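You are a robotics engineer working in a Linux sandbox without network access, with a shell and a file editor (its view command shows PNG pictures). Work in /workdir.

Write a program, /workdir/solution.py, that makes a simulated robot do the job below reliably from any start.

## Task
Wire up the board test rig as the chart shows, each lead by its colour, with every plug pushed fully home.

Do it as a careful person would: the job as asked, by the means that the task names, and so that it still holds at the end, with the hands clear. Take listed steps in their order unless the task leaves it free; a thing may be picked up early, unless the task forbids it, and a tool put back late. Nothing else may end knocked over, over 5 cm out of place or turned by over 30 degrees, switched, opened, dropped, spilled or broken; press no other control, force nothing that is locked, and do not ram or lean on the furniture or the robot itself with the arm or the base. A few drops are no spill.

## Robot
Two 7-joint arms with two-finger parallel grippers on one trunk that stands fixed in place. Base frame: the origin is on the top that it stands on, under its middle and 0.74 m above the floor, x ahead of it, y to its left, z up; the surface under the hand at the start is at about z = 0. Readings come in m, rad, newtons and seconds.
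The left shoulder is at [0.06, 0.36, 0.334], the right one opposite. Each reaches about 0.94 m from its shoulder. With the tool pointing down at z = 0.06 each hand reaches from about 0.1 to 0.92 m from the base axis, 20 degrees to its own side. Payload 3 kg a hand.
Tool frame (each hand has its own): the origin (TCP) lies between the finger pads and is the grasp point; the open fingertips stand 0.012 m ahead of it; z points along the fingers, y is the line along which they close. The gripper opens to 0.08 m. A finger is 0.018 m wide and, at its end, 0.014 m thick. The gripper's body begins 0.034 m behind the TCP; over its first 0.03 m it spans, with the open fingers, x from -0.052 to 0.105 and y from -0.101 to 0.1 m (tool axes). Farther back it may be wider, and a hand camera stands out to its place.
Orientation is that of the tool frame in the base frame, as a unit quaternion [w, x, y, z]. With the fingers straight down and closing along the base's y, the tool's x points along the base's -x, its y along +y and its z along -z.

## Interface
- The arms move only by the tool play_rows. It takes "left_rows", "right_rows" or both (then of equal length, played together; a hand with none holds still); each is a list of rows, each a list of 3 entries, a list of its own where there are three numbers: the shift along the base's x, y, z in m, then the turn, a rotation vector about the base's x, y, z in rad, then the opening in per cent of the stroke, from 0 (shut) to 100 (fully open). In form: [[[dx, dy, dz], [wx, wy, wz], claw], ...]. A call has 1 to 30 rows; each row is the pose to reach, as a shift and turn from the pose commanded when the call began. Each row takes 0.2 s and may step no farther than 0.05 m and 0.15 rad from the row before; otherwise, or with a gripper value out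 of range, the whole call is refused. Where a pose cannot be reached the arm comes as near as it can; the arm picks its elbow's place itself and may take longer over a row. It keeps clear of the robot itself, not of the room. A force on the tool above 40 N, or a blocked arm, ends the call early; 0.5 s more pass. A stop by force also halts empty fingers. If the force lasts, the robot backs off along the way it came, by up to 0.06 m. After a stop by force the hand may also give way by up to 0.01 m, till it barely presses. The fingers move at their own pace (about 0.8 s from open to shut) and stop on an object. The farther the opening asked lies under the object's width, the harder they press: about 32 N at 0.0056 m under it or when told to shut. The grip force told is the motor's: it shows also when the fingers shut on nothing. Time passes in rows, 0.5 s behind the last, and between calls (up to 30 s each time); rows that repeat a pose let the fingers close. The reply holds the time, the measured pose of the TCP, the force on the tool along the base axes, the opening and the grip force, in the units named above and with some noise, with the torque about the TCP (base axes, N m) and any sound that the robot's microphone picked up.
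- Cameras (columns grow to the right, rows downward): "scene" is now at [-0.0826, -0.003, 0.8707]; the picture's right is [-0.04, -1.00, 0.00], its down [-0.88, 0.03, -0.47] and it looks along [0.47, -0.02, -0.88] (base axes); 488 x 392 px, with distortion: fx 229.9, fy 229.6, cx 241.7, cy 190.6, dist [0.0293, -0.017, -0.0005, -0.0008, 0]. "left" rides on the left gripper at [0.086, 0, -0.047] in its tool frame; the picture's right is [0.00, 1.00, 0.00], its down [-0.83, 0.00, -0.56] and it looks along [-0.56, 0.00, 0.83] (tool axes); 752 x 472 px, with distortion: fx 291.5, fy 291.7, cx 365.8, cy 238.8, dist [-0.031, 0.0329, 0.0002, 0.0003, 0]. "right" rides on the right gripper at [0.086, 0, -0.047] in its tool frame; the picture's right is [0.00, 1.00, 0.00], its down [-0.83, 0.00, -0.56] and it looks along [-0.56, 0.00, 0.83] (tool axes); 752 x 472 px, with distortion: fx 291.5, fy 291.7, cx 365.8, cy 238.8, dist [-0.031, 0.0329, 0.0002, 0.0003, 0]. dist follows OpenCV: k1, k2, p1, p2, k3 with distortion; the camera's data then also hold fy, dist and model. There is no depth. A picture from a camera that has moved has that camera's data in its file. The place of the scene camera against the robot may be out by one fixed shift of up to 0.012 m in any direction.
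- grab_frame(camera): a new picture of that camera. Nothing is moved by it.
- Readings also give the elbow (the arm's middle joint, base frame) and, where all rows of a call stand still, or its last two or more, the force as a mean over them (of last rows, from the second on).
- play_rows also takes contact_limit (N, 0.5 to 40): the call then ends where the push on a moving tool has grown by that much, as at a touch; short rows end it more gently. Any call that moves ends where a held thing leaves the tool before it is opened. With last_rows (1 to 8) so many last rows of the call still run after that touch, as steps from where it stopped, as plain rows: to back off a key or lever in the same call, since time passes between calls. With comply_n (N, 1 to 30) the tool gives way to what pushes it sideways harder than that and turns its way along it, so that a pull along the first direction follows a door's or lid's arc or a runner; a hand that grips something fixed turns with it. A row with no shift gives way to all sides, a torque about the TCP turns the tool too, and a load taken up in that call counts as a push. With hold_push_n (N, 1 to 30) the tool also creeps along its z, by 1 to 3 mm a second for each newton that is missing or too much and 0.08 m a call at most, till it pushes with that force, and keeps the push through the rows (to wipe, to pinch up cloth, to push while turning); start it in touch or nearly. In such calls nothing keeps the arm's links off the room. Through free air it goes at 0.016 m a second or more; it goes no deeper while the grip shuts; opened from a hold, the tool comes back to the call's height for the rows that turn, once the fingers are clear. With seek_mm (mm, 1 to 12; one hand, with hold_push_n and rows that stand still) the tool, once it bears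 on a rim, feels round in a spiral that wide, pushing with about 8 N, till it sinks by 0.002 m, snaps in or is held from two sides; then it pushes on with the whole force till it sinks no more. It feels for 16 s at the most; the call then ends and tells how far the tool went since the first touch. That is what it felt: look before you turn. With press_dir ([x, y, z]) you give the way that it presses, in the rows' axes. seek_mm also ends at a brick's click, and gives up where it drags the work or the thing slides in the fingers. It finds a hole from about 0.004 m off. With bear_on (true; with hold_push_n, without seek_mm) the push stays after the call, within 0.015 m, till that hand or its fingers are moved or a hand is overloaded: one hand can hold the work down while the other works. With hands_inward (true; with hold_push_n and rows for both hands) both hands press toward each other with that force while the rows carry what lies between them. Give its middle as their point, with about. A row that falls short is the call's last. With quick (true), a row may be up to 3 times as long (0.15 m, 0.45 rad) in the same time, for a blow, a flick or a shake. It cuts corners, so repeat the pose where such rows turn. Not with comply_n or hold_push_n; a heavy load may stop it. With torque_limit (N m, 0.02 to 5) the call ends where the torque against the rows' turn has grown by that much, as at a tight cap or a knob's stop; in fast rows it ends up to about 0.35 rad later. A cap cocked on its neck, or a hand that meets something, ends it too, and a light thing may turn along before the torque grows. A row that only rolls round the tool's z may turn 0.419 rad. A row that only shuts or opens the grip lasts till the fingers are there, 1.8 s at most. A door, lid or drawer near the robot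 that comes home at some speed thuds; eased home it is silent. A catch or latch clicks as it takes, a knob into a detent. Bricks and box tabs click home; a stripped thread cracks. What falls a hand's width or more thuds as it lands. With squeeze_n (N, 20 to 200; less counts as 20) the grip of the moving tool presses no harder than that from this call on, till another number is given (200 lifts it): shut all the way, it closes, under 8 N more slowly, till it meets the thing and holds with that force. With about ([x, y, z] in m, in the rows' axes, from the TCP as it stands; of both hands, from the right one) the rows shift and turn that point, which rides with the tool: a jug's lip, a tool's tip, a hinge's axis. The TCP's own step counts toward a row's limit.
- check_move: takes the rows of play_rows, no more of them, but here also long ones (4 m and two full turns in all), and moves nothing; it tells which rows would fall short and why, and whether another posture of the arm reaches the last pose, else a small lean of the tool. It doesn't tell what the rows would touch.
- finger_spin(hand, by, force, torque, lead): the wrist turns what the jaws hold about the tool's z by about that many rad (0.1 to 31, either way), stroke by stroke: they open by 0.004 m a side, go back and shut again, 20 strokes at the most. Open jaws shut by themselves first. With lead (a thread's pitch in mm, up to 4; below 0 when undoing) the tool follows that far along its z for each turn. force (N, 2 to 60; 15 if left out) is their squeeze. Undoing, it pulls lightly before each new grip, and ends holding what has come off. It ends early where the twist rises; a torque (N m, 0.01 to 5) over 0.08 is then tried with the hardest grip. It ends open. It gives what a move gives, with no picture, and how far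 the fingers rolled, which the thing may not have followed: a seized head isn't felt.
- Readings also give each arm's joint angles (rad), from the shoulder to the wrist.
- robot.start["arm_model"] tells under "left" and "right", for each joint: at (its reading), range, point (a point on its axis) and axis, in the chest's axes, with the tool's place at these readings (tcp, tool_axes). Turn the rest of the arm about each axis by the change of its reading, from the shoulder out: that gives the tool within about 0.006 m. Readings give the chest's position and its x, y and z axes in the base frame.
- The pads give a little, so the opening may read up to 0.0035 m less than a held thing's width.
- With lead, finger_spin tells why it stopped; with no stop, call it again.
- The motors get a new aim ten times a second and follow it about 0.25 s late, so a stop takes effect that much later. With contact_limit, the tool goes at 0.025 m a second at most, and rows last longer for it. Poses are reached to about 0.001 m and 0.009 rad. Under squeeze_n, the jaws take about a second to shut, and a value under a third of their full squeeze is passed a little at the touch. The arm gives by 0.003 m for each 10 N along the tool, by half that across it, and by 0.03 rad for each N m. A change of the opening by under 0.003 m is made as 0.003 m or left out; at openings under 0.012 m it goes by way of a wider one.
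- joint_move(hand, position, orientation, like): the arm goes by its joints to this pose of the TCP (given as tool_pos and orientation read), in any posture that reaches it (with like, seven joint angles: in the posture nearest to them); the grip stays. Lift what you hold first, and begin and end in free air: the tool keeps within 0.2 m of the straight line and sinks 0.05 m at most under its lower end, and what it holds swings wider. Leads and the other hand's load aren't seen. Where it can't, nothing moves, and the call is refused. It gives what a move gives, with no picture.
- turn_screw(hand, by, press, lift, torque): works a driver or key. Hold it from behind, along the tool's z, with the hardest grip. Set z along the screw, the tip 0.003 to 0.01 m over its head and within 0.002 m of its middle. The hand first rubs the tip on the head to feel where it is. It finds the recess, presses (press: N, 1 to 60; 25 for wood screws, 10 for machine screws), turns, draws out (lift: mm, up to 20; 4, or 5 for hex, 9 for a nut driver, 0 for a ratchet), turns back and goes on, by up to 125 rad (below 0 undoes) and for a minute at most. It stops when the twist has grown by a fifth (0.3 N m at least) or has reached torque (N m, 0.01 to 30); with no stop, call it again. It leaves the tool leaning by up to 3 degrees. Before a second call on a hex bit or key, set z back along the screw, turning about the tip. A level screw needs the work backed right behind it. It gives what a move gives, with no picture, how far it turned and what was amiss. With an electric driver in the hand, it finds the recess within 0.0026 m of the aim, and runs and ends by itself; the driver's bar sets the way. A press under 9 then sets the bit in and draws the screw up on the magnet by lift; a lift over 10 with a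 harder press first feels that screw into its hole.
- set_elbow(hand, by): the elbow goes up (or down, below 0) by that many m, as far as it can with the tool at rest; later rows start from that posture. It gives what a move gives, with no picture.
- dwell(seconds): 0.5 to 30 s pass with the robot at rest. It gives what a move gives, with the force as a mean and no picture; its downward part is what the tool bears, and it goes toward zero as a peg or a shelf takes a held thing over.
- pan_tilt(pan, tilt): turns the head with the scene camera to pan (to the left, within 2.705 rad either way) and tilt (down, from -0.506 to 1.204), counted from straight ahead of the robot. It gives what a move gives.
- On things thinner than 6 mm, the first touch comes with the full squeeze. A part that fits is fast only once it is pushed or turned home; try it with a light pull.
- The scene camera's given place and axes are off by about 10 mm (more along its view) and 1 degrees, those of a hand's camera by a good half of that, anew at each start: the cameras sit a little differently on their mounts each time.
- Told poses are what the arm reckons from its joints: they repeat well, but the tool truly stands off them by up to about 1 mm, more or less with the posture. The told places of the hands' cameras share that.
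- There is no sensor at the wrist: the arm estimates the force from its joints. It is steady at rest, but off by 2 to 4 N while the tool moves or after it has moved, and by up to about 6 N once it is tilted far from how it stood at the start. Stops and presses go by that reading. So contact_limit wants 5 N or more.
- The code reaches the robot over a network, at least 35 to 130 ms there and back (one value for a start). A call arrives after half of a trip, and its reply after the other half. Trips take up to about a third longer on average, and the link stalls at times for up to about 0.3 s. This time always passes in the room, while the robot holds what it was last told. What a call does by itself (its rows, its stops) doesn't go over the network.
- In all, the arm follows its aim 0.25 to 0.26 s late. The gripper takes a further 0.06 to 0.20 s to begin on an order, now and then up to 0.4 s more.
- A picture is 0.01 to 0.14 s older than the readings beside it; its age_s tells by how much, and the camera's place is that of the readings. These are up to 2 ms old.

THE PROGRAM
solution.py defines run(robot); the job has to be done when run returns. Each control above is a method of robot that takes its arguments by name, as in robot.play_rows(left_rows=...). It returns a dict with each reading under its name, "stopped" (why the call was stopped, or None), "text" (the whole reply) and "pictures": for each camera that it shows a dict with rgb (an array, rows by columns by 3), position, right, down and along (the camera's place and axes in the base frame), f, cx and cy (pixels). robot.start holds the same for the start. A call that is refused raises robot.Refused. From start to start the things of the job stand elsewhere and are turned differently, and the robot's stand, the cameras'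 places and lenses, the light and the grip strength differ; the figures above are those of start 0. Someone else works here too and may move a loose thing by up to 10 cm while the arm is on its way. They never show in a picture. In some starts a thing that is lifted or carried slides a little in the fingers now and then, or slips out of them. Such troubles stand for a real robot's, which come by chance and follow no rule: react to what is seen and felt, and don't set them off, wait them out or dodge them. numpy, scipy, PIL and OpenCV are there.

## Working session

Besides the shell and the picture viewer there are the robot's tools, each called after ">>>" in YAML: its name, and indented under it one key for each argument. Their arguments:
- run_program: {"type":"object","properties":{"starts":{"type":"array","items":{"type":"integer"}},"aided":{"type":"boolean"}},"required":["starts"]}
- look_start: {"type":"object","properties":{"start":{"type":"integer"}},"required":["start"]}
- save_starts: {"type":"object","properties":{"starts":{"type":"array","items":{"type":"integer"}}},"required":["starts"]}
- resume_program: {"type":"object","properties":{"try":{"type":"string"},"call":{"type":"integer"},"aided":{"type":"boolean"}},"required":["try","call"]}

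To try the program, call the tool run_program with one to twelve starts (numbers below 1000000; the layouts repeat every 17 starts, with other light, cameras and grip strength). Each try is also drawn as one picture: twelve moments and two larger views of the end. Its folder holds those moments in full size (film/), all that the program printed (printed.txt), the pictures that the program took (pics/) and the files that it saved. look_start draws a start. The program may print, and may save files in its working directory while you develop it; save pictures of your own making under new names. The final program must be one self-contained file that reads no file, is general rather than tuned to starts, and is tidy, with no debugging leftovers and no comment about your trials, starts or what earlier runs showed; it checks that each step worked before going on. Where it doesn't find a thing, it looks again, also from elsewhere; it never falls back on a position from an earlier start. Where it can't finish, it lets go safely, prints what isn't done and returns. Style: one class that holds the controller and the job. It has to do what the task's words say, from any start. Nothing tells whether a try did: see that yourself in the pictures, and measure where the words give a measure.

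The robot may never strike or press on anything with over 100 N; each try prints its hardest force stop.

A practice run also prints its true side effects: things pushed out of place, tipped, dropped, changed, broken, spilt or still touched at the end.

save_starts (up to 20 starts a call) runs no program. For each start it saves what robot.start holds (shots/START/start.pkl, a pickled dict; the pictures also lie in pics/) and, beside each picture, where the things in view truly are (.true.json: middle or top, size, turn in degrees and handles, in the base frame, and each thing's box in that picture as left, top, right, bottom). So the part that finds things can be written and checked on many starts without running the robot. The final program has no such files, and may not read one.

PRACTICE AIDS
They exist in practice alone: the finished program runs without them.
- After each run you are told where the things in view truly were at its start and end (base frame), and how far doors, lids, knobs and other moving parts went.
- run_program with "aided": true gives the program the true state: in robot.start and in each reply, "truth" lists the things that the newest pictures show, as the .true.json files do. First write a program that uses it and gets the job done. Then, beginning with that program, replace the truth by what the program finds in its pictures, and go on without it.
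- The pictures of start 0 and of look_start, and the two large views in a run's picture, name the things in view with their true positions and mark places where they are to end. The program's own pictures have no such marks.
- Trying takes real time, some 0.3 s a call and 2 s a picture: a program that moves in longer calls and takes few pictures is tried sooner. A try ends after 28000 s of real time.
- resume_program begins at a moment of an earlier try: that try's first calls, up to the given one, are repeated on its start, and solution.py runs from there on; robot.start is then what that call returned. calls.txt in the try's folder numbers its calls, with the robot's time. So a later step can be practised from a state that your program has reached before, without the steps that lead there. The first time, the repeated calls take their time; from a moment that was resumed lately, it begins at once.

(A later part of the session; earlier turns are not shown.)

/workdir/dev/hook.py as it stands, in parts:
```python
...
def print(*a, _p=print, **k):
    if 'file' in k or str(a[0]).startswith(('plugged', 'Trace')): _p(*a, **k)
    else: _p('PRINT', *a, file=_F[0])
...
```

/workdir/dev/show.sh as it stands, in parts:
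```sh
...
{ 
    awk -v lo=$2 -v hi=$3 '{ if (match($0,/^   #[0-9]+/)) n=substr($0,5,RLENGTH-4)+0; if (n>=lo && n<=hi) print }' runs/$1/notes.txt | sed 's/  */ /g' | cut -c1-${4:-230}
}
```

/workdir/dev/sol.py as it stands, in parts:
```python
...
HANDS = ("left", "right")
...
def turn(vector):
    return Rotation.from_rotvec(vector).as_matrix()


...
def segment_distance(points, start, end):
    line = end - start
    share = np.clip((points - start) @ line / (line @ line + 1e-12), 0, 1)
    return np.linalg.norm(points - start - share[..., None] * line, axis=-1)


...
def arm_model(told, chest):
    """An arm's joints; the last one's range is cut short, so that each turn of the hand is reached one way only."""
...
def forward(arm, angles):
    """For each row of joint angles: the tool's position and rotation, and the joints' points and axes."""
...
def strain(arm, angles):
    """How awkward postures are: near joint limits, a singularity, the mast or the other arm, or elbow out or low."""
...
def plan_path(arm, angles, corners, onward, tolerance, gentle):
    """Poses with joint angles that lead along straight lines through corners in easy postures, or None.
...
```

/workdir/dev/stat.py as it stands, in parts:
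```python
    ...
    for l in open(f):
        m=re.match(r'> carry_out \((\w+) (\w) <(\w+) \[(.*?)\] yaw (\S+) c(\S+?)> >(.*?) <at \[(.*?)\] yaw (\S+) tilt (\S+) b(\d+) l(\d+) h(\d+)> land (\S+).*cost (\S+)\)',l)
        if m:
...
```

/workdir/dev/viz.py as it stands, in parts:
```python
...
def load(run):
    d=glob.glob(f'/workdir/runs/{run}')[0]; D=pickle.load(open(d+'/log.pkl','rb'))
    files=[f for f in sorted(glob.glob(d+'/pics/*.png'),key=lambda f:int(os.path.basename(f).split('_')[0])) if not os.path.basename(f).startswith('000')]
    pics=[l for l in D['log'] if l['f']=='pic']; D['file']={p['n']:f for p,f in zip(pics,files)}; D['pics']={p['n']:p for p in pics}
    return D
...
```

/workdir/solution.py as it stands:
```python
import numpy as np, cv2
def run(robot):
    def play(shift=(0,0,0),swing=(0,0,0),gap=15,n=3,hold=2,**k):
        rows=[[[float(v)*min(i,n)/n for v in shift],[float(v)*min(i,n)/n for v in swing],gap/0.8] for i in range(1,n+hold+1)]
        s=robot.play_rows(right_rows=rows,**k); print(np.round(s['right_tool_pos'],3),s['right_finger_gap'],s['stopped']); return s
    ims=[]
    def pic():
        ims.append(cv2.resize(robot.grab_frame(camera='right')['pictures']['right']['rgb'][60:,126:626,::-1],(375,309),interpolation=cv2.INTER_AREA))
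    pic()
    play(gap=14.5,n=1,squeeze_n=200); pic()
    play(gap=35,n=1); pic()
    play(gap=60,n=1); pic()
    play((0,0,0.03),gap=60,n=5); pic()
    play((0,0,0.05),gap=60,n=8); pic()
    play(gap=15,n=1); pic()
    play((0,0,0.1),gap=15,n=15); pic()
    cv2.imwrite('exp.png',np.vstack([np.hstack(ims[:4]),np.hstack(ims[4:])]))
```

View /workdir/runs/042_start162/exp.png

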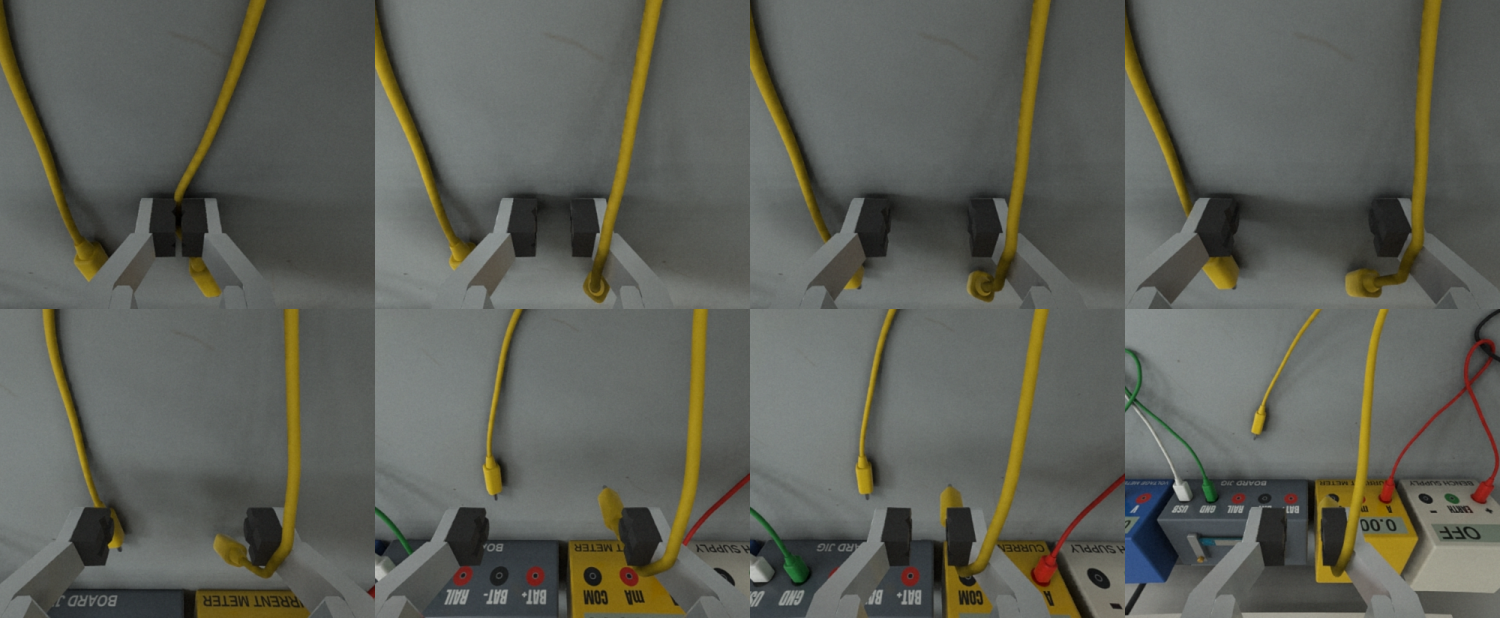

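```bash
cd /workdir; cp dev/keep_041.py solution.py; for s in 147 159; do grep -B9 -A4 -E '^ +#.*passed its limit' runs/041_start$s/notes.txt | sed 's/  */ /g' | cut -c1-190; echo ....; done;  grep -B12 -A14 -E '^ +#.*blocked' runs/041_start157/notes.txt | sed 's/  */ /g' | cut -c1-190
```

```text
= enter [ 470. 800. 1490.]
> level (_, [470.6 -17.9 39.8] e[ 0. 0. -0.1], [-12.4 0. 21.1] e[-179.9 -28.7 179.9], [ 470. 800. 1490.])
> push_home (_, [470.6 -17.9 39.8] e[ 0. 0. -0.1], [-12.4 0. 21.1] e[-179.9 -28.7 179.9], [ 470. 800. 1490.])
 #517 play_ r t1018 [ 9.1 -0.1 -0.2] -> [447. -17.4 53. ] F [-13.9 -0.1 1.9] g10.8 q 
 #518 play_ r t1020 [ 3.7 -0.3 0.1] -> [451.2 -17.5 53. ] F [-13.2 -1. 2.1] g10.8 q snap 
 #519 play_ r t1022 [0. 0. 0.] -> [451.1 -17.5 53. ] F [0.3 0.4 0.3] g20.7 q 
 #520 play_ r t1023 [-12. 0. 30.] -> [444.5 -18. 82.6] F [1.7 0.1 0.4] g20.7 q 
 #521 play_ r t1026 [ 0. 0. 167.4] -> [444.2 -18.8 143.9] F [1.8 0.4 0.2] g20.7 q [ 1. 0.5 -0.2 1.9 2.8 -0.6 -2. ] 
> inspect ()
 #522 joint r t1029 -> [541.3 103.2 124.7] F [ 0.8 -2.5 0.6] g26.1 q [ 0.5 0.6 0.4 2. 1.3 0.1 -1. ] STOP stopped (right hand): the force on the tool passed its limit at 50 N (the readings ar
!! inspect RuntimeError('stopped (right hand): the force on the tool passed its limit at 50 N (the readings are from after the stop); the commanded pose is now the measured one')
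PRINT Trouble: stopped (right hand): the force on the tool passed its limit at 50 N (the readings are from after the stop); the commanded pose is now the measured one
> let_go ()
 #523 play_ r t1035 [ 0. 0. 125.3] -> [541.3 104.6 250.3] F [ 0.2 0.7 -0.2] g20.7 q [ 1. 0.4 -0.3 1.7 0.2 1. 0.2] 
....
= enter [ 980. 2000. -3200.]
> level (_, [470.1 -18.1 40. ] e[ 0. 0. -0.2], [-13.2 -0.1 20.4] e[ 179.6 -28.5 -179.8], [ 980. 2000. -3200.])
> push_home (_, [470.1 -18.1 40. ] e[ 0. 0. -0.2], [-13.2 -0.1 20.4] e[ 179.6 -28.5 -179.8], [ 980. 2000. -3200.])
 #707 play_ r t1422 [ 8.3 0. -0. ] -> [444.2 -17.8 51. ] F [-16.4 0.3 0.1] g12.5 q 
 #708 play_ r t1424 [ 5.6 -0.6 1. ] -> [448.3 -18. 51. ] F [-21.5 -1.1 -1.8] g12.5 q snap 
 #709 play_ r t1426 [0. 0. 0.] -> [448.3 -18. 50.9] F [ 1.4 1.2 -2.3] g20.7 q 
 #710 play_ r t1427 [-12. 0. 30.] -> [444.7 -18.8 82.2] F [ 1. 2.9 -2.1] g20.7 q 
 #711 play_ r t1430 [ 0. 0. 167.8] -> [443.9 -19.1 143.5] F [ 0.5 3.1 -2.2] g20.7 q [ 1. 0.5 -0.2 1.9 2.8 -0.6 -2. ] 
> inspect ()
 #712 joint r t1433 -> [549. 51.8 105.5] F [ 0.4 0.8 -3.8] g20.7 q [ 0.6 0.6 0.2 1.9 2. -0.1 -1.4] STOP stopped (right hand): the force on the tool passed its limit at 40 N (the readings are
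!! inspect RuntimeError('stopped (right hand): the force on the tool passed its limit at 40 N (the readings are from after the stop); the commanded pose is now the measured one')
PRINT Trouble: stopped (right hand): the force on the tool passed its limit at 40 N (the readings are from after the stop); the commanded pose is now the measured one
> let_go ()
 #713 play_ r t1440 [ 0. 0. 144.5] -> [548.7 51.3 249.3] F [-0.4 1.6 -2.2] g20.7 q [ 1.3 0.4 -0.7 1.8 0.3 1. 0.4] 
....
 #1 play_ l t4 [-83. 0. 234.4] -> [459.6 395.2 520.1] F [ 0.8 -0.9 -1.6] g0.0 q 
 #2 joint l t5 -> [477.1 387.3 552.3] F [-0.6 -0.2 -0.6] g0.0 q [ 0.4 -0.5 -0.3 2. -0.2 1.5 0.1] 
 #3 joint l t8 -> [554.5 279.5 522.7] F [ 1.6 -1.1 -0.6] g0.0 q [ 1. 0.3 -1.1 1.3 0.3 2.1 0.4] STOP stopped (left hand): the arm was blocked; the commanded pose is now the measured one 
PRINT Trouble: stopped (left hand): the arm was blocked; the commanded pose is now the measured one
> let_go ()
 #4 play_ l t10 [-94.5 0. 0. ] -> [460.1 279.5 522.8] F [ 1.4 -1.6 -0.9] g0.0 q 
 #5 joint l t13 -> [477.7 285.6 555. ] F [ 0.3 -1.9 -2.5] g0.0 q [ 1.9 0.5 -2.1 1.6 0.4 2. 0.1] 
 #6 joint l t15 -> [600.7 330.4 779.4] F [ 0.4 -0.2 -1.4] g0.0 q [ 2.1 0.4 -2.3 1.4 0.4 1.3 -0.2] 
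 #7 play_ r t18 [-84.4 0. 232.7] -> [ 460. -129. 519.9] F [ 0.9 1. -1.5] g0.0 q 
 #8 joint r t20 -> [ 475.7 -151.6 548.5] F [-1.1 1.5 -1.4] g0.0 q [ 1. -0.4 -0.4 1.9 -0.2 1.5 0.6] 
 #9 joint r t24 -> [ 490.7 -173.4 577.8] F [ 0.3 -0.7 0.3] g0.0 q [ 2.2 0.7 -2.3 1.8 0.5 1.7 -0.1] 
 #10 joint r t26 -> [ 600. -329.1 780.3] F [ 0.3 1.2 -0.5] g0.0 q [ 2.1 0.4 -2.3 1.4 0.4 1.3 -0.2] 
 #11 PIC
 #12 joint r t28 -> [ 600. -330.4 780.2] F [ 0.3 1.1 -0.6] g0.0 q [ 2.1 0.4 -2.3 1.4 0.4 1.3 -0.2] 
 #13 joint l t30 -> [461.7 230.1 449. ] F [ 0.1 -1.2 -0.8] g0.0 q [ 2.2 1. -2.3 2.3 0.8 1.5 -0.4] 
 #14 joint l t31 -> [419.6 200.1 350.1] F [ 0.5 -0.4 -1.2] g0.0 q [ 2.4 1. -2.2 2.5 0.8 1.4 -0.2] 
> measure_rig ([383.2 18.1 -0. ] e[0. 0. 0.])
```

```bash
cd /workdir; for s in 150 152 157; do grep -n -E '^(PRINT|> carry_out|= next_action|> start_over|> reseat)' runs/041_start$s/notes.txt | sed 's/  */ /g; s/ land None//; s/> carry_out //' | cut -c1-170; echo; done
```

```text
75:= next_action (blue, -0.350, False)
89:(FETCH r <blue [ 357.5 -355.1 6.9] yaw -11 c1.96> >-493 <at [-14. 0.] yaw 0.0 tilt 0.00 b0 l0 h0> cost -1.4)
116:(FETCH r <blue [ 367.9 -317.2 6.3] yaw 22 c1.94> >-450 <at [-24. 0.] yaw -0.0 tilt 0.00 b0 l0 h0> cost 0.1)
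147:= next_action (yellow, 0.370, True)
167:(FETCH l <yellow [ 341.5 -146.4 6.9] yaw -28 c1.92> >179 <at [-14. 0.] yaw 0.0 tilt 0.00 b0 l0 h0> land [338.2 228.9 0. ] cost 0.7)
232:= next_action (white, None, False)
247:(PLUG l <white [ 333.3 -203.4 5.2] yaw -16 c1.86> >jig USB <at [-21. 0.] yaw 0.0 tilt 0.25 b0 l0 h0> cost -1.3)
304:(PLUG r <white [ 321.5 -243.9 4.4] yaw -16 c1.81> >flash unit USB <at [-21. 0.] yaw 0.0 tilt 0.25 b0 l0 h0> cost 0.7)
352:= next_action (green, 0.010, True)
370:(FETCH l <green [288.2 -60.6 7.2] yaw -36 c1.92> >-132 <at [-14. -0.] yaw 0.0 tilt 0.00 b0 l0 h0> land [330.6 -82.1 0. ] cost -0.7)
429:= next_action (green, None, False)
436:(PLUG l <green [ 334. -132.9 6.7] yaw 2 c1.98> >jig GND <at [-21. 0.] yaw 0.0 tilt 0.25 b0 l0 h0> cost -3.2)
497:(PLUG r <green [329. -71.3 8. ] yaw -6 c1.95> >voltage meter COM <at [-21. 0.] yaw 0.0 tilt 0.28 b0 l0 h0> cost 0.1)
546:= next_action (yellow, 0.030, True)
568:(FETCH r <yellow [329.9 185.4 5.3] yaw 1 c1.98> >-49 <at [-24. 0.] yaw 0.0 tilt 0.00 b0 l0 h0> land [339.9 -99.1 0. ] cost -0.3)
628:= next_action (red, 0.360, True)
647:(FETCH l <red [367.7 59.3 6.8] yaw 33 c1.94> >176 <at [-24. -0.] yaw -0.3 tilt 0.00 b0 l0 h0> land [338.3 218.9 0. ] cost 1.9)
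708:= next_action (yellow, None, False)
718:(FETCH l <yellow [342.7 -68.6 7.7] yaw -8 c1.83> >-97 <at [10. -0.] yaw 0.0 tilt 0.20 b0 l0 h0> cost -1.5)
748:(PLUG l <yellow [322.4 -51.4 6.8] yaw 8 c1.93> >jig BAT+ <at [-21. 0.] yaw 0.0 tilt 0.25 b0 l0 h0> cost -2.8)
790:(PLUG l <yellow [ 354.7 -120.1 6.2] yaw -60 c1.93> >current meter COM <at [-21. 0.] yaw 0.6 tilt 0.50 b0 l0 h0> cost -0.9)
841:= next_action (black, None, False)
852:(PLUG r <black [306.2 136.5 4.6] yaw 40 c1.67> >supply - <at [-21. 0.] yaw -0.2 tilt 0.48 b0 l6 h0> cost -0.1)
898:(PLUG r <black [261.4 170.6 5.8] yaw 37 c1.39> >jig BAT- <at [-21. 0.] yaw -0.2 tilt 0.25 b0 l147 h175> cost 3.5)
949:= next_action (red, None, False)
955:(PLUG r <red [338.3 198. 6.3] yaw 83 c1.89> >current meter A <at [-21. 0.] yaw -0.8 tilt 0.35 b0 l0 h0> cost -0.2)
1007:PRINT Trouble with the red lead: a plug lies where no hand can take it
1008:> start_over (red)
1066:> reseat (red, supply +)
1093:(PLUG r <red [301.5 125.4 7.1] yaw 102 c1.92> >current meter A <at [-21. 0.] yaw -0.2 tilt 0.28 b0 l0 h0> cost -1.6)
1140:(PLUG r <red [329.5 186.8 7.9] yaw -51 c1.76> >supply + <at [-21. 0.] yaw 0.6 tilt 0.48 b0 l0 h0> cost 0.2)
1186:= next_action (blue, None, False)
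1196:(PLUG r <blue [ 336.7 -494.7 6.6] yaw -22 c1.93> >voltage meter V <at [-21. 0.] yaw 0.0 tilt 0.38 b0 l0 h0> cost 2.4)
1239:(PLUG r <blue [ 343.2 -440.1 6.4] yaw -64 c1.91> >jig RAIL <at [-21. 0.] yaw 0.8 tilt 0.35 b0 l0 h0> cost 5.1)

75:= next_action (black, 0.410, False)
90:(FETCH l <black [320.3 172.5 5.4] yaw 36 c1.88> >317 <at [-14. 0.] yaw -0.0 tilt 0.00 b0 l0 h0> cost -1.4)
118:(FETCH l <black [356.2 147.2 6.5] yaw -27 c1.68> >267 <at [-14. 0.] yaw 0.0 tilt 0.00 b0 l14 h0> cost -2.4)
145:= next_action (red, None, False)
152:(PLUG l <red [359.3 75.4 6.3] yaw 30 c1.96> >current meter A <at [-21. 0.] yaw 0.0 tilt 0.28 b0 l0 h0> cost -2.2)
192:(PLUG l <red [381.6 38.1 6.8] yaw 22 c1.95> >supply + <at [-21. 0.] yaw 0.0 tilt 0.48 b0 l0 h0> cost -1.9)
237:= next_action (yellow, 0.180, True)
252:(FETCH l <yellow [ 428.8 -114.5 6.4] yaw 14 c1.91> >23 <at [-24. 0.] yaw 0.0 tilt 0.20 b0 l0 h0> land [320.2 73.1 0. ] cost 0.4)
323:= next_action (blue, -0.320, False)
339:(FETCH r <blue [ 427.8 -383.6 7.1] yaw -16 c1.90> >-463 <at [-24. -0.] yaw -0.0 tilt 0.20 b0 l0 h0> cost -2.4)
368:(FETCH r <blue [ 439.1 -345.4 7.2] yaw 2 c1.98> >-413 <at [-24. 0.] yaw -0.0 tilt 0.40 b0 l0 h0> cost -2.0)
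399:= next_action (white, None, False)
407:(PLUG r <white [ 381.1 -247.3 5.9] yaw -14 c1.86> >jig USB <at [-21. 0.] yaw 0.0 tilt 0.40 b0 l0 h0> cost -0.7)
450:(PLUG r <white [ 372.2 -288.4 5.1] yaw -27 c1.82> >flash unit USB <at [-21. 0.] yaw 0.0 tilt 0.48 b0 l0 h0> cost -0.6)
497:= next_action (green, -0.010, True)
515:(FETCH l <green [371.6 -49.5 6.2] yaw 26 c1.90> >-153 <at [-14. 0.] yaw 0.0 tilt 0.00 b0 l0 h0> land [ 370.1 -103. 0. ] cost -1.9)
575:= next_action (yellow, 0.130, True)
588:(FETCH l <yellow [388.3 26.8 6.9] yaw -2 c1.83> >-13 <at [-14. 0.] yaw 0.0 tilt 0.00 b0 l0 h0> land [380.2 37. 0. ] cost -2.2)
646:= next_action (green, None, False)
653:(PLUG l <green [ 379.9 -153.1 6.5] yaw 0 c2.00> >jig GND <at [-21. 0.] yaw 0.0 tilt 0.25 b0 l0 h0> cost -3.2)
709:(PLUG r <green [378.5 -89.1 7.4] yaw -3 c1.98> >voltage meter COM <at [-21. 0.] yaw 0.0 tilt 0.28 b0 l0 h0> cost -1.0)
757:= next_action (yellow, None, False)
763:(PLUG r <yellow [390.6 -10.2 5.5] yaw -28 c1.91> >jig BAT+ <at [-21. 0.] yaw 0.2 tilt 0.25 b0 l0 h0> cost -2.8)
804:PRINT Trouble with the yellow lead: a plug lies where no hand can take it
805:> start_over (yellow)
861:> reseat (yellow, current meter COM)
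880:(PLUG r <yellow [381.9 2.4 7.2] yaw -1 c1.50> >current meter COM <at [-21. 0.] yaw 0.0 tilt 0.28 b6 l99 h0> cost -0.1)
956:PRINT Trouble: the plug does not snap home
968:> reseat (yellow, current meter COM)
987:(PLUG r <yellow [346.7 -26.9 7.3] yaw -74 c1.91> >jig BAT+ <at [-21. 0.] yaw 0.0 tilt 0.25 b0 l0 h0> cost -2.6)
1031:PRINT Trouble with the yellow lead: a plug lies where no hand can take it
1041:= next_action (black, None, False)
1052:(PLUG l <black [380.7 315.3 5.3] yaw 17 c1.87> >supply - <at [-21. 0.] yaw 0.0 tilt 0.48 b0 l0 h0> cost -0.1)
1095:(PLUG l <black [398.7 258.2 5. ] yaw 43 c1.91> >jig BAT- <at [-21. 0.] yaw -0.2 tilt 0.25 b0 l0 h0> cost -1.0)
1135:= next_action (blue, None, False)
1147:(PLUG r <blue [ 384.9 -463.5 6.3] yaw -25 c1.89> >voltage meter V <at [-21. 0.] yaw 0.0 tilt 0.28 b0 l0 h0> cost 0.0)
1195:(PLUG r <blue [ 404.1 -403.5 6.7] yaw -48 c1.94> >jig RAIL <at [-21. 0.] yaw 0.4 tilt 0.43 b0 l0 h0> cost -0.4)
1285:> reseat (yellow, current meter COM)
1303:PRINT Trouble with the yellow lead: a plug lies where no hand can take it
1304:> start_over (yellow)
1330:PRINT Trouble: the lead is caught or has left the fingers
1340:> reseat (yellow, current meter COM)
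1359:(PLUG l <yellow [361.7 -73.1 6.1] yaw -6 c1.90> >jig BAT+ <at [-21. 0.] yaw 0.0 tilt 0.25 b0 l85 h132> cost 1.0)
1404:PRINT Trouble with the yellow lead: a plug lies where no hand can take it
1455:> reseat (yellow, current meter COM)
1474:PRINT Trouble with the yellow lead: a plug lies where no hand can take it
1475:> start_over (yellow)
1531:> reseat (yellow, current meter COM)
1550:(PLUG r <yellow [265. 5.1 6.7] yaw 12 c1.91> >jig BAT+ <at [-21. 0.] yaw -0.2 tilt 0.25 b0 l0 h0> cost -2.0)
1598:(FETCH r <yellow [371.1 97.4 6.8] yaw 128 c1.92> >76 <at [10. -0.] yaw 0.3 tilt 0.00 b0 l86 h145> cost 5.3)
1639:(PLUG r <yellow [299.4 70.2 8. ] yaw 31 c1.94> >current meter COM <at [-21. 0.] yaw -0.2 tilt 0.28 b0 l0 h0> cost -2.4)

4:PRINT Trouble: stopped (left hand): the arm was blocked; the commanded pose is now the measured one
76:= next_action (black, 0.430, False)
93:(FETCH l <black [354.4 323.9 4.9] yaw 17 c1.91> >487 <at [-14. 0.] yaw 0.0 tilt 0.00 b0 l0 h0> cost -1.4)
121:(FETCH l <black [369.9 292.5 5.7] yaw -29 c1.82> >444 <at [-24. 0.] yaw 0.6 tilt 0.00 b1 l21 h0> cost 2.5)
152:= next_action (red, None, False)
159:(PLUG l <red [274.6 158.7 6.1] yaw 7 c1.92> >current meter A <at [-21. 0.] yaw 0.0 tilt 0.28 b0 l0 h0> cost -0.1)
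201:(PLUG l <red [284.2 112.2 7.3] yaw -29 c1.97> >supply + <at [-21. 0.] yaw 0.5 tilt 0.48 b0 l88 h0> cost 2.2)
260:= next_action (yellow, 0.150, True)
276:(FETCH l <yellow [368.5 -4.8 6.3] yaw 3 c1.95> >150 <at [-24. 0.] yaw 0.0 tilt 0.00 b0 l0 h0> land [340.3 200. 0. ] cost -0.1)
338:= next_action (blue, -0.290, False)
354:(FETCH r <blue [ 394.9 -215.6 5.9] yaw 33 c1.95> >-248 <at [-54. 0.1] yaw -0.0 tilt 0.00 b0 l0 h0> cost -0.2)
385:(FETCH r <blue [ 359.3 -178.7 6.3] yaw 12 c1.94> >-205 <at [-14. 0.] yaw 0.0 tilt 0.00 b0 l0 h0> cost -2.3)
413:= next_action (white, None, False)
425:(PLUG l <white [293. -49.6 6.4] yaw 5 c1.88> >jig USB <at [-21. 0.] yaw 0.0 tilt 0.25 b0 l0 h0> cost -1.5)
476:(PLUG l <white [ 317.4 -114.3 5. ] yaw -35 c1.80> >flash unit USB <at [-21. 0.] yaw 0.0 tilt 0.25 b0 l0 h0> cost -1.9)
533:= next_action (green, None, False)
539:(PLUG l <green [362.7 64.2 6.3] yaw 10 c1.98> >jig GND <at [-21. 0.] yaw 0.0 tilt 0.25 b0 l0 h0> cost -2.4)
582:(PLUG r <green [356. 105. 7.5] yaw 17 c1.93> >voltage meter COM <at [-21. 0.] yaw 0.0 tilt 0.30 b0 l0 h0> cost -1.2)
629:= next_action (yellow, None, False)
635:(PLUG r <yellow [340. 155.6 8. ] yaw 3 c1.78> >jig BAT+ <at [-21. 0.] yaw 0.0 tilt 0.25 b0 l0 h0> cost -2.4)
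664:PRINT Trouble: the plug bumps into something before the socket
676:> reseat (yellow, jig BAT+)
694:(PLUG r <yellow [325.3 112.2 8.3] yaw 0 c1.83> >current meter COM <at [-21. 0.] yaw 0.0 tilt 0.28 b0 l0 h0> cost -2.5)
763:PRINT Trouble: the pin does not enter the socket
775:> reseat (yellow, current meter COM)
794:(PLUG r <yellow [333.7 71.6 6.3] yaw -14 c1.87> >jig BAT+ <at [-21. 0.] yaw 0.0 tilt 0.25 b0 l0 h0> cost -2.9)
852:(FETCH r <yellow [374.5 185.8 5.3] yaw 61 c1.95> >186 <at [-71. 13.1] yaw -0.5 tilt 0.20 b0 l0 h0> cost -1.9)
882:(PLUG r <yellow [320.7 216.4 5.5] yaw 76 c1.87> >current meter COM <at [-21. 0.] yaw -0.4 tilt 0.28 b0 l0 h0> cost -1.3)
935:= next_action (black, None, False)
946:(PLUG l <black [329.5 485.4 4.8] yaw 20 c1.73> >jig BAT- <at [-21. 0.] yaw 0.0 tilt 0.38 b0 l0 h0> cost 6.7)
994:(PLUG l <black [347.5 400.1 3.8] yaw 53 c1.91> >supply - <at [-21. 0.] yaw -0.2 tilt 0.48 b0 l0 h0> cost 1.1)
1034:= next_action (blue, None, False)
1044:(PLUG r <blue [ 339.3 -248.7 6.3] yaw -6 c1.91> >voltage meter V <at [-21. 0.] yaw 0.0 tilt 0.30 b0 l0 h0> cost 0.5)
1090:(PLUG l <blue [ 351. -194.1 6. ] yaw -21 c1.94> >jig RAIL <at [-21. 0.] yaw 0.0 tilt 0.28 b0 l0 h117> cost 1.0)
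1170:PRINT Trouble: the plug does not snap home
1183:> reseat (blue, jig RAIL)
1201:PRINT Trouble with the blue lead: a plug lies where no hand can take it
1202:> start_over (blue)
1266:> reseat (blue, jig RAIL)
1284:(PLUG l <blue [270.3 -3.9 8.5] yaw 17 c1.99> >voltage meter V <at [-21. 0.] yaw -0.3 tilt 0.28 b8 l6 h6> cost -1.5)
1349:(PLUG r <blue [286.7 66. 8.4] yaw -60 c1.86> >jig RAIL <at [-21. 0.] yaw 0.2 tilt 0.25 b0 l0 h0> cost -1.4)
```

```bash
cd /workdir; cat > dev/t124.py <<'E'
import sys; sys.path.insert(0,'/workdir/dev')
from viz import *
np.set_printoptions(precision=2)
st=pickle.load(open('shots/6/start.pkl','rb'))
arms={h:arm_model(st['arm_model'][h],np.array(st['chest position'])) for h in HANDS}
cases=[]
for r in sorted(glob.glob('/workdir/runs/0[234][0-9]_*/log.pkl')):
    name=r.split('/')[-2]
    try: L=pickle.load(open(r,'rb'))['log']
    except Exception: continue
    C=[e for e in L if e['f']=='call']
    for a,b in zip(C,C[1:]):
        if b['name']!='play_rows': continue
        h=b['hand']; p0=np.array(a['state'][h+'_tool_pos']); p1=np.array(b['state'][h+'_tool_pos'])
        if p0[2]<0.1 and p1[2]>0.125 and np.linalg.norm((p1-p0)[:2])<0.006 and b['state'][h+'_finger_gap']>0.0145:
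            q0=np.array(a['state'][h+'_joint angles']);q1=np.array(b['state'][h+'_joint angles'])
            R=Rotation.from_quat(np.roll(a['state'][h+'_orientation'],-1)).as_matrix()
            cases.append((name,b['n'],h,p0,p1,q0,q1,R))
pickle.dump(cases,open('/tmp/rises.pkl','wb'))
print(len(cases))
low=[c for c in cases if c[4][2]<0.14]
print('to 0.135:',len(low),[ (t,sum(c[6][4]>t for c in low)) for t in (1.5,2.0,2.4,2.6,2.7)])
for c in sorted(low,key=lambda c:-c[6][4])[:10]: print(c[0],c[1],c[2][0],c[3],c[4][2],c[5],c[6],'tilt %.2f'%np.arccos(-c[7][2,2]))
hi=[c for c in cases if c[4][2]>0.14 and int(c[0][:3]) in (35,39,40)]
print('high',len(hi),[ (t,sum(c[6][4]>t for c in hi)) for t in (1.5,2.0,2.4,2.6,2.7)])
for lo,up in ((0,1),(1,1.3),(1.3,1.5),(1.5,1.7),(1.7,1.9),(1.9,2.1),(2.1,2.3),(2.3,3)):
    s=[c for c in hi if lo<=c[5][4]<up]; print(lo,up,len(s),'end q5>2.4:',sum(c[6][4]>2.4 for c in s),'strain>15:',sum(strain(arms[c[2]],c[6][None])[0]>15 for c in s))
for c in sorted(hi,key=lambda c:-c[6][4])[:40:3]: print(c[0],c[1],c[2][0],c[3],c[4][2],c[5],c[6],'tilt %.2f'%np.arccos(-c[7][2,2]))
E
python3 dev/t124.py
```

```text
1536
to 0.135: 4 [(1.5, np.int64(1)), (2.0, np.int64(0)), (2.4, np.int64(0)), (2.6, np.int64(0)), (2.7, np.int64(0))]
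025_start5 471 r [ 0.43 -0.03  0.1 ] 0.1345 [ 2.04  0.71 -1.17  2.46  1.75  0.61 -1.54] [ 2.14  0.63 -1.29  2.49  1.61  0.59 -1.45] tilt 0.40
024_start5 166 r [0.26 0.14 0.08] 0.1312 [ 2.21  0.75 -0.99  2.19  0.98  0.76  2.04] [ 2.33  0.71 -1.16  2.2   0.92  0.85  2.07] tilt 0.00
025_start5 399 r [ 0.42 -0.02  0.04] 0.1375 [ 1.71  0.67 -0.75  2.35  1.32  0.33 -0.69] [ 2.04  0.45 -1.16  2.48  0.9   0.43 -0.39] tilt 0.20
025_start5 461 r [0.31 0.15 0.03] 0.1268 [ 1.98  0.88 -0.77  2.    0.35  0.66  1.74] [ 2.1   0.69 -0.93  2.04  0.23  0.8   1.76] tilt 0.40
high 694 [(1.5, np.int64(33)), (2.0, np.int64(30)), (2.4, np.int64(30)), (2.6, np.int64(17)), (2.7, np.int64(16))]
0 1 170 end q5>2.4: 0 strain>15: 3
1 1.3 108 end q5>2.4: 0 strain>15: 0
1.3 1.5 76 end q5>2.4: 0 strain>15: 0
1.5 1.7 99 end q5>2.4: 0 strain>15: 0
1.7 1.9 82 end q5>2.4: 0 strain>15: 0
1.9 2.1 37 end q5>2.4: 4 strain>15: 4
2.1 2.3 61 end q5>2.4: 5 strain>15: 5
2.3 3 33 end q5>2.4: 21 strain>15: 21
039_start111 644 l [0.38 0.4  0.02] 0.2497 [ 1.43  0.82 -0.92  2.72  2.34  0.33 -0.95] [ 2.71  0.29 -2.63  2.57  2.88 -0.55 -2.18] tilt 0.40
035_start96 549 r [ 0.44 -0.02  0.08] 0.2249 [ 1.24  0.6  -0.22  2.09  2.14 -0.38 -1.13] [ 1.52  0.38 -0.67  1.96  2.85 -0.57 -1.99] tilt 0.50
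039_start108 721 r [ 0.44 -0.02  0.08] 0.2417 [ 1.36  0.62 -0.33  2.12  2.07 -0.35 -1.02] [ 1.64  0.39 -0.8   1.96  2.85 -0.57 -1.99] tilt 0.55
035_start86 573 r [ 0.44 -0.02  0.09] 0.2244 [ 1.22  0.59 -0.21  2.06  2.21 -0.39 -1.23] [ 1.49  0.39 -0.64  1.96  2.83 -0.57 -1.98] tilt 0.50
039_start111 767 l [0.36 0.23 0.02] 0.25 [-1.25 -0.8   2.23  2.69  2.62  0.34 -1.42] [ 0.32 -0.31  0.33  2.62  2.73 -0.47 -2.15] tilt 0.47
039_start112 498 r [ 0.4  -0.28  0.02] 0.249 [ 1.8   0.95 -0.9   2.64  2.42  0.29 -0.89] [ 2.84  0.26 -2.34  2.54  2.71 -0.5  -1.89] tilt 0.50
039_start106 161 l [0.39 0.36 0.08] 0.2501 [ 1.81  0.67 -1.36  2.89  2.25  0.54 -1.61] [ 0.7  -0.43 -0.5   2.66  2.57 -0.47 -2.5 ] tilt 0.45
035_start86 137 l [0.38 0.42 0.02] 0.2502 [ 1.36  0.83 -1.05  2.81  2.39  0.7  -1.8 ] [ 0.71 -0.47 -0.68  2.64  2.53 -0.55 -2.64] tilt 0.40
040_start135 285 r [ 0.38 -0.41  0.02] 0.2502 [ 1.4   0.85 -1.04  2.81  2.4   0.71 -1.78] [ 0.71 -0.47 -0.66  2.65  2.52 -0.55 -2.62] tilt 0.40
035_start91 72 l [0.38 0.42 0.02] 0.2502 [ 1.44  0.93 -1.07  2.82  2.38  0.79 -1.71] [ 0.75 -0.48 -0.71  2.64  2.5  -0.56 -2.61] tilt 0.40
039_start105 262 r [ 0.38 -0.32  0.02] 0.1671 [ 1.84  1.   -1.02  2.81  2.42  0.68 -1.31] [ 2.5   0.76 -1.88  3.03  1.59  0.47 -0.85] tilt 0.40
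039_start114 156 l [0.44 0.41 0.08] 0.2497 [ 1.57  0.88 -1.31  2.78  2.23  0.71 -1.61] [ 2.09  0.97 -2.04  2.89  1.46  0.79 -1.1 ] tilt 0.50
039_start113 186 l [0.44 0.31 0.08] 0.2496 [ 1.89  0.95 -1.24  2.76  2.3   0.59 -1.32] [ 2.42  0.94 -2.    2.91  1.44  0.6  -0.78] tilt 0.54
040_start119 147 l [0.44 0.31 0.08] 0.2494 [ 1.87  0.92 -1.24  2.76  2.29  0.57 -1.33] [ 2.44  0.9  -2.02  2.91  1.41  0.58 -0.76] tilt 0.53
```

```bash
cd /workdir; cat > dev/t125.py <<'E'
import sys; sys.path.insert(0,'/workdir/dev')
from viz import *
np.set_printoptions(precision=2)
st=pickle.load(open('shots/6/start.pkl','rb'))
arms={h:arm_model(st['arm_model'][h],np.array(st['chest position'])) for h in HANDS}
cases=[c for c in pickle.load(open('/tmp/rises.pkl','rb')) if c[5][4]>1.85 and c[3][2]>0.075 and int(c[0][:3])>=35]
# add carry-height states with flipped wrist
for r in sorted(glob.glob('/workdir/runs/04[01]_*/log.pkl')+glob.glob('/workdir/runs/039_*/log.pkl')):
    for e in pickle.load(open(r,'rb'))['log']:
        if e['f']=='call':
            h=e['hand'];s=e['state'];q=np.array(s[h+'_joint angles']);p=np.array(s[h+'_tool_pos'])
            if 0.093<p[2]<0.097 and q[4]>1.85: cases.append((r.split('/')[-2],e['n'],h,p,p,q,q,None))
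print(len(cases))
rng=np.random.default_rng(0); cases=[cases[i] for i in rng.permutation(len(cases))[:130]]
for gentle in (False,True):
    res=[]
    for c in cases:
        a=arms[c[2]];q=c[5];t,R,_,_=forward(a,q[None]);t=t[0];R=R[0]
        up=turn(np.cross(R[:,2],[0,0,-1]))@R
        path=plan_path(a,q,[(t,R),(np.r_[t[:2],0.16],up)],[(np.r_[t[:2],0.25],up)],0.008,gentle)
        if not path: print('none',c[:4]); continue
        qs=[q]+[l for _,l in path]; ast=0;sink=0;dq=0
        for q0,q1 in zip(qs,qs[1:]):
            tt=forward(a,q0+np.linspace(0,1,11)[:,None]*(q1-q0))[0]
            ast=max(ast,segment_distance(tt,tt[0],tt[-1]).max()); sink=max(sink,t[2]-tt[:,2].min()); dq=max(dq,np.abs(q1-q0).max())
        res.append((ast,sink,dq,len(path),qs[-1][4],strain(a,qs[-1][None])[0],c[0],c[1],c[3],q,qs[-1]))
    A=np.array([r[:6] for r in res]); print('gentle',gentle,'mean',A.mean(0),'max',A.max(0), 'astray>0.015',(A[:,0]>0.015).sum())
    for r in sorted(res,key=lambda r:-r[0])[:5]: print('  %.3f %.3f dq %.1f n %d q5 %.1f str %.1f'%r[:6],*r[6:])
E
python3 dev/t125.py
```

```text
526
gentle False mean [0.01 0.   0.7  2.52 1.19 1.31] max [ 0.11  0.06  2.13  3.    1.36 12.72] astray>0.015 25
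  0.109 0.058 dq 2.1 n 3 q5 1.1 str 1.7 039_start111 763 [0.36 0.23 0.09] [-1.11 -0.44  1.93  2.74  2.62  0.08 -1.69] [ 2.47  0.85 -1.83  2.86  1.11  0.93 -0.34]
  0.100 0.051 dq 1.9 n 3 q5 1.1 str 1.6 039_start111 761 [0.36 0.23 0.1 ] [-1.11 -0.44  1.93  2.73  2.62  0.07 -1.69] [ 2.46  0.85 -1.83  2.86  1.11  0.93 -0.34]
  0.077 0.000 dq 1.5 n 3 q5 1.2 str 12.7 039_start111 790 [0.32 0.28 0.09] [ 2.08  0.56 -1.01  2.83  2.36 -0.11 -0.65] [ 2.57  1.   -1.92  3.03  1.15  1.02  0.14]
  0.077 0.006 dq 1.5 n 3 q5 1.2 str 7.0 041_start157 610 [0.33 0.4  0.1 ] [ 1.75  0.19 -1.58  2.86  2.57  0.04 -2.08] [ 2.07  1.05 -1.9   3.01  1.18  1.09 -0.64]
  0.063 0.055 dq 1.6 n 2 q5 1.1 str 2.0 040_start133 620 [ 0.35 -0.21  0.1 ] [ 0.95  0.15 -0.08  2.73  2.   -0.23 -1.06] [ 2.54  0.85 -1.84  2.86  1.1   0.95 -0.17]
gentle True mean [0.01 0.   0.68 2.58 1.13 1.76] max [ 0.11  0.05  1.56  4.    1.33 19.88] astray>0.015 23
  0.105 0.009 dq 1.4 n 3 q5 0.4 str 14.3 039_start116 646 [ 0.35 -0.14  0.1 ] [ 0.96  0.28 -0.08  2.43  2.58 -0.32 -1.73] [-0.14 -0.29  0.89  2.81  0.42  0.56  0.36]
  0.070 0.000 dq 1.5 n 3 q5 1.1 str 14.3 039_start111 790 [0.32 0.28 0.09] [ 2.08  0.56 -1.01  2.83  2.36 -0.11 -0.65] [ 2.62  0.92 -1.98  3.04  1.08  0.94  0.19]
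  0.061 0.006 dq 1.5 n 3 q5 1.1 str 9.7 041_start157 610 [0.33 0.4  0.1 ] [ 1.75  0.19 -1.58  2.86  2.57  0.04 -2.08] [ 2.15  0.9  -1.99  3.02  1.08  0.95 -0.58]
  0.058 0.000 dq 1.4 n 3 q5 1.1 str 3.6 041_start157 121 [0.33 0.2  0.1 ] [ 1.2   0.17 -0.32  2.67  2.39 -0.23 -1.48] [ 2.67  0.87 -1.87  2.9   1.1   0.95 -0.15]
  0.057 0.000 dq 1.4 n 3 q5 1.1 str 7.1 040_start120 131 [0.33 0.3  0.1 ] [ 1.9   0.34 -1.02  2.87  2.05 -0.12 -0.56] [ 2.5   0.93 -1.95  3.01  1.1   0.97  0.1 ]
```

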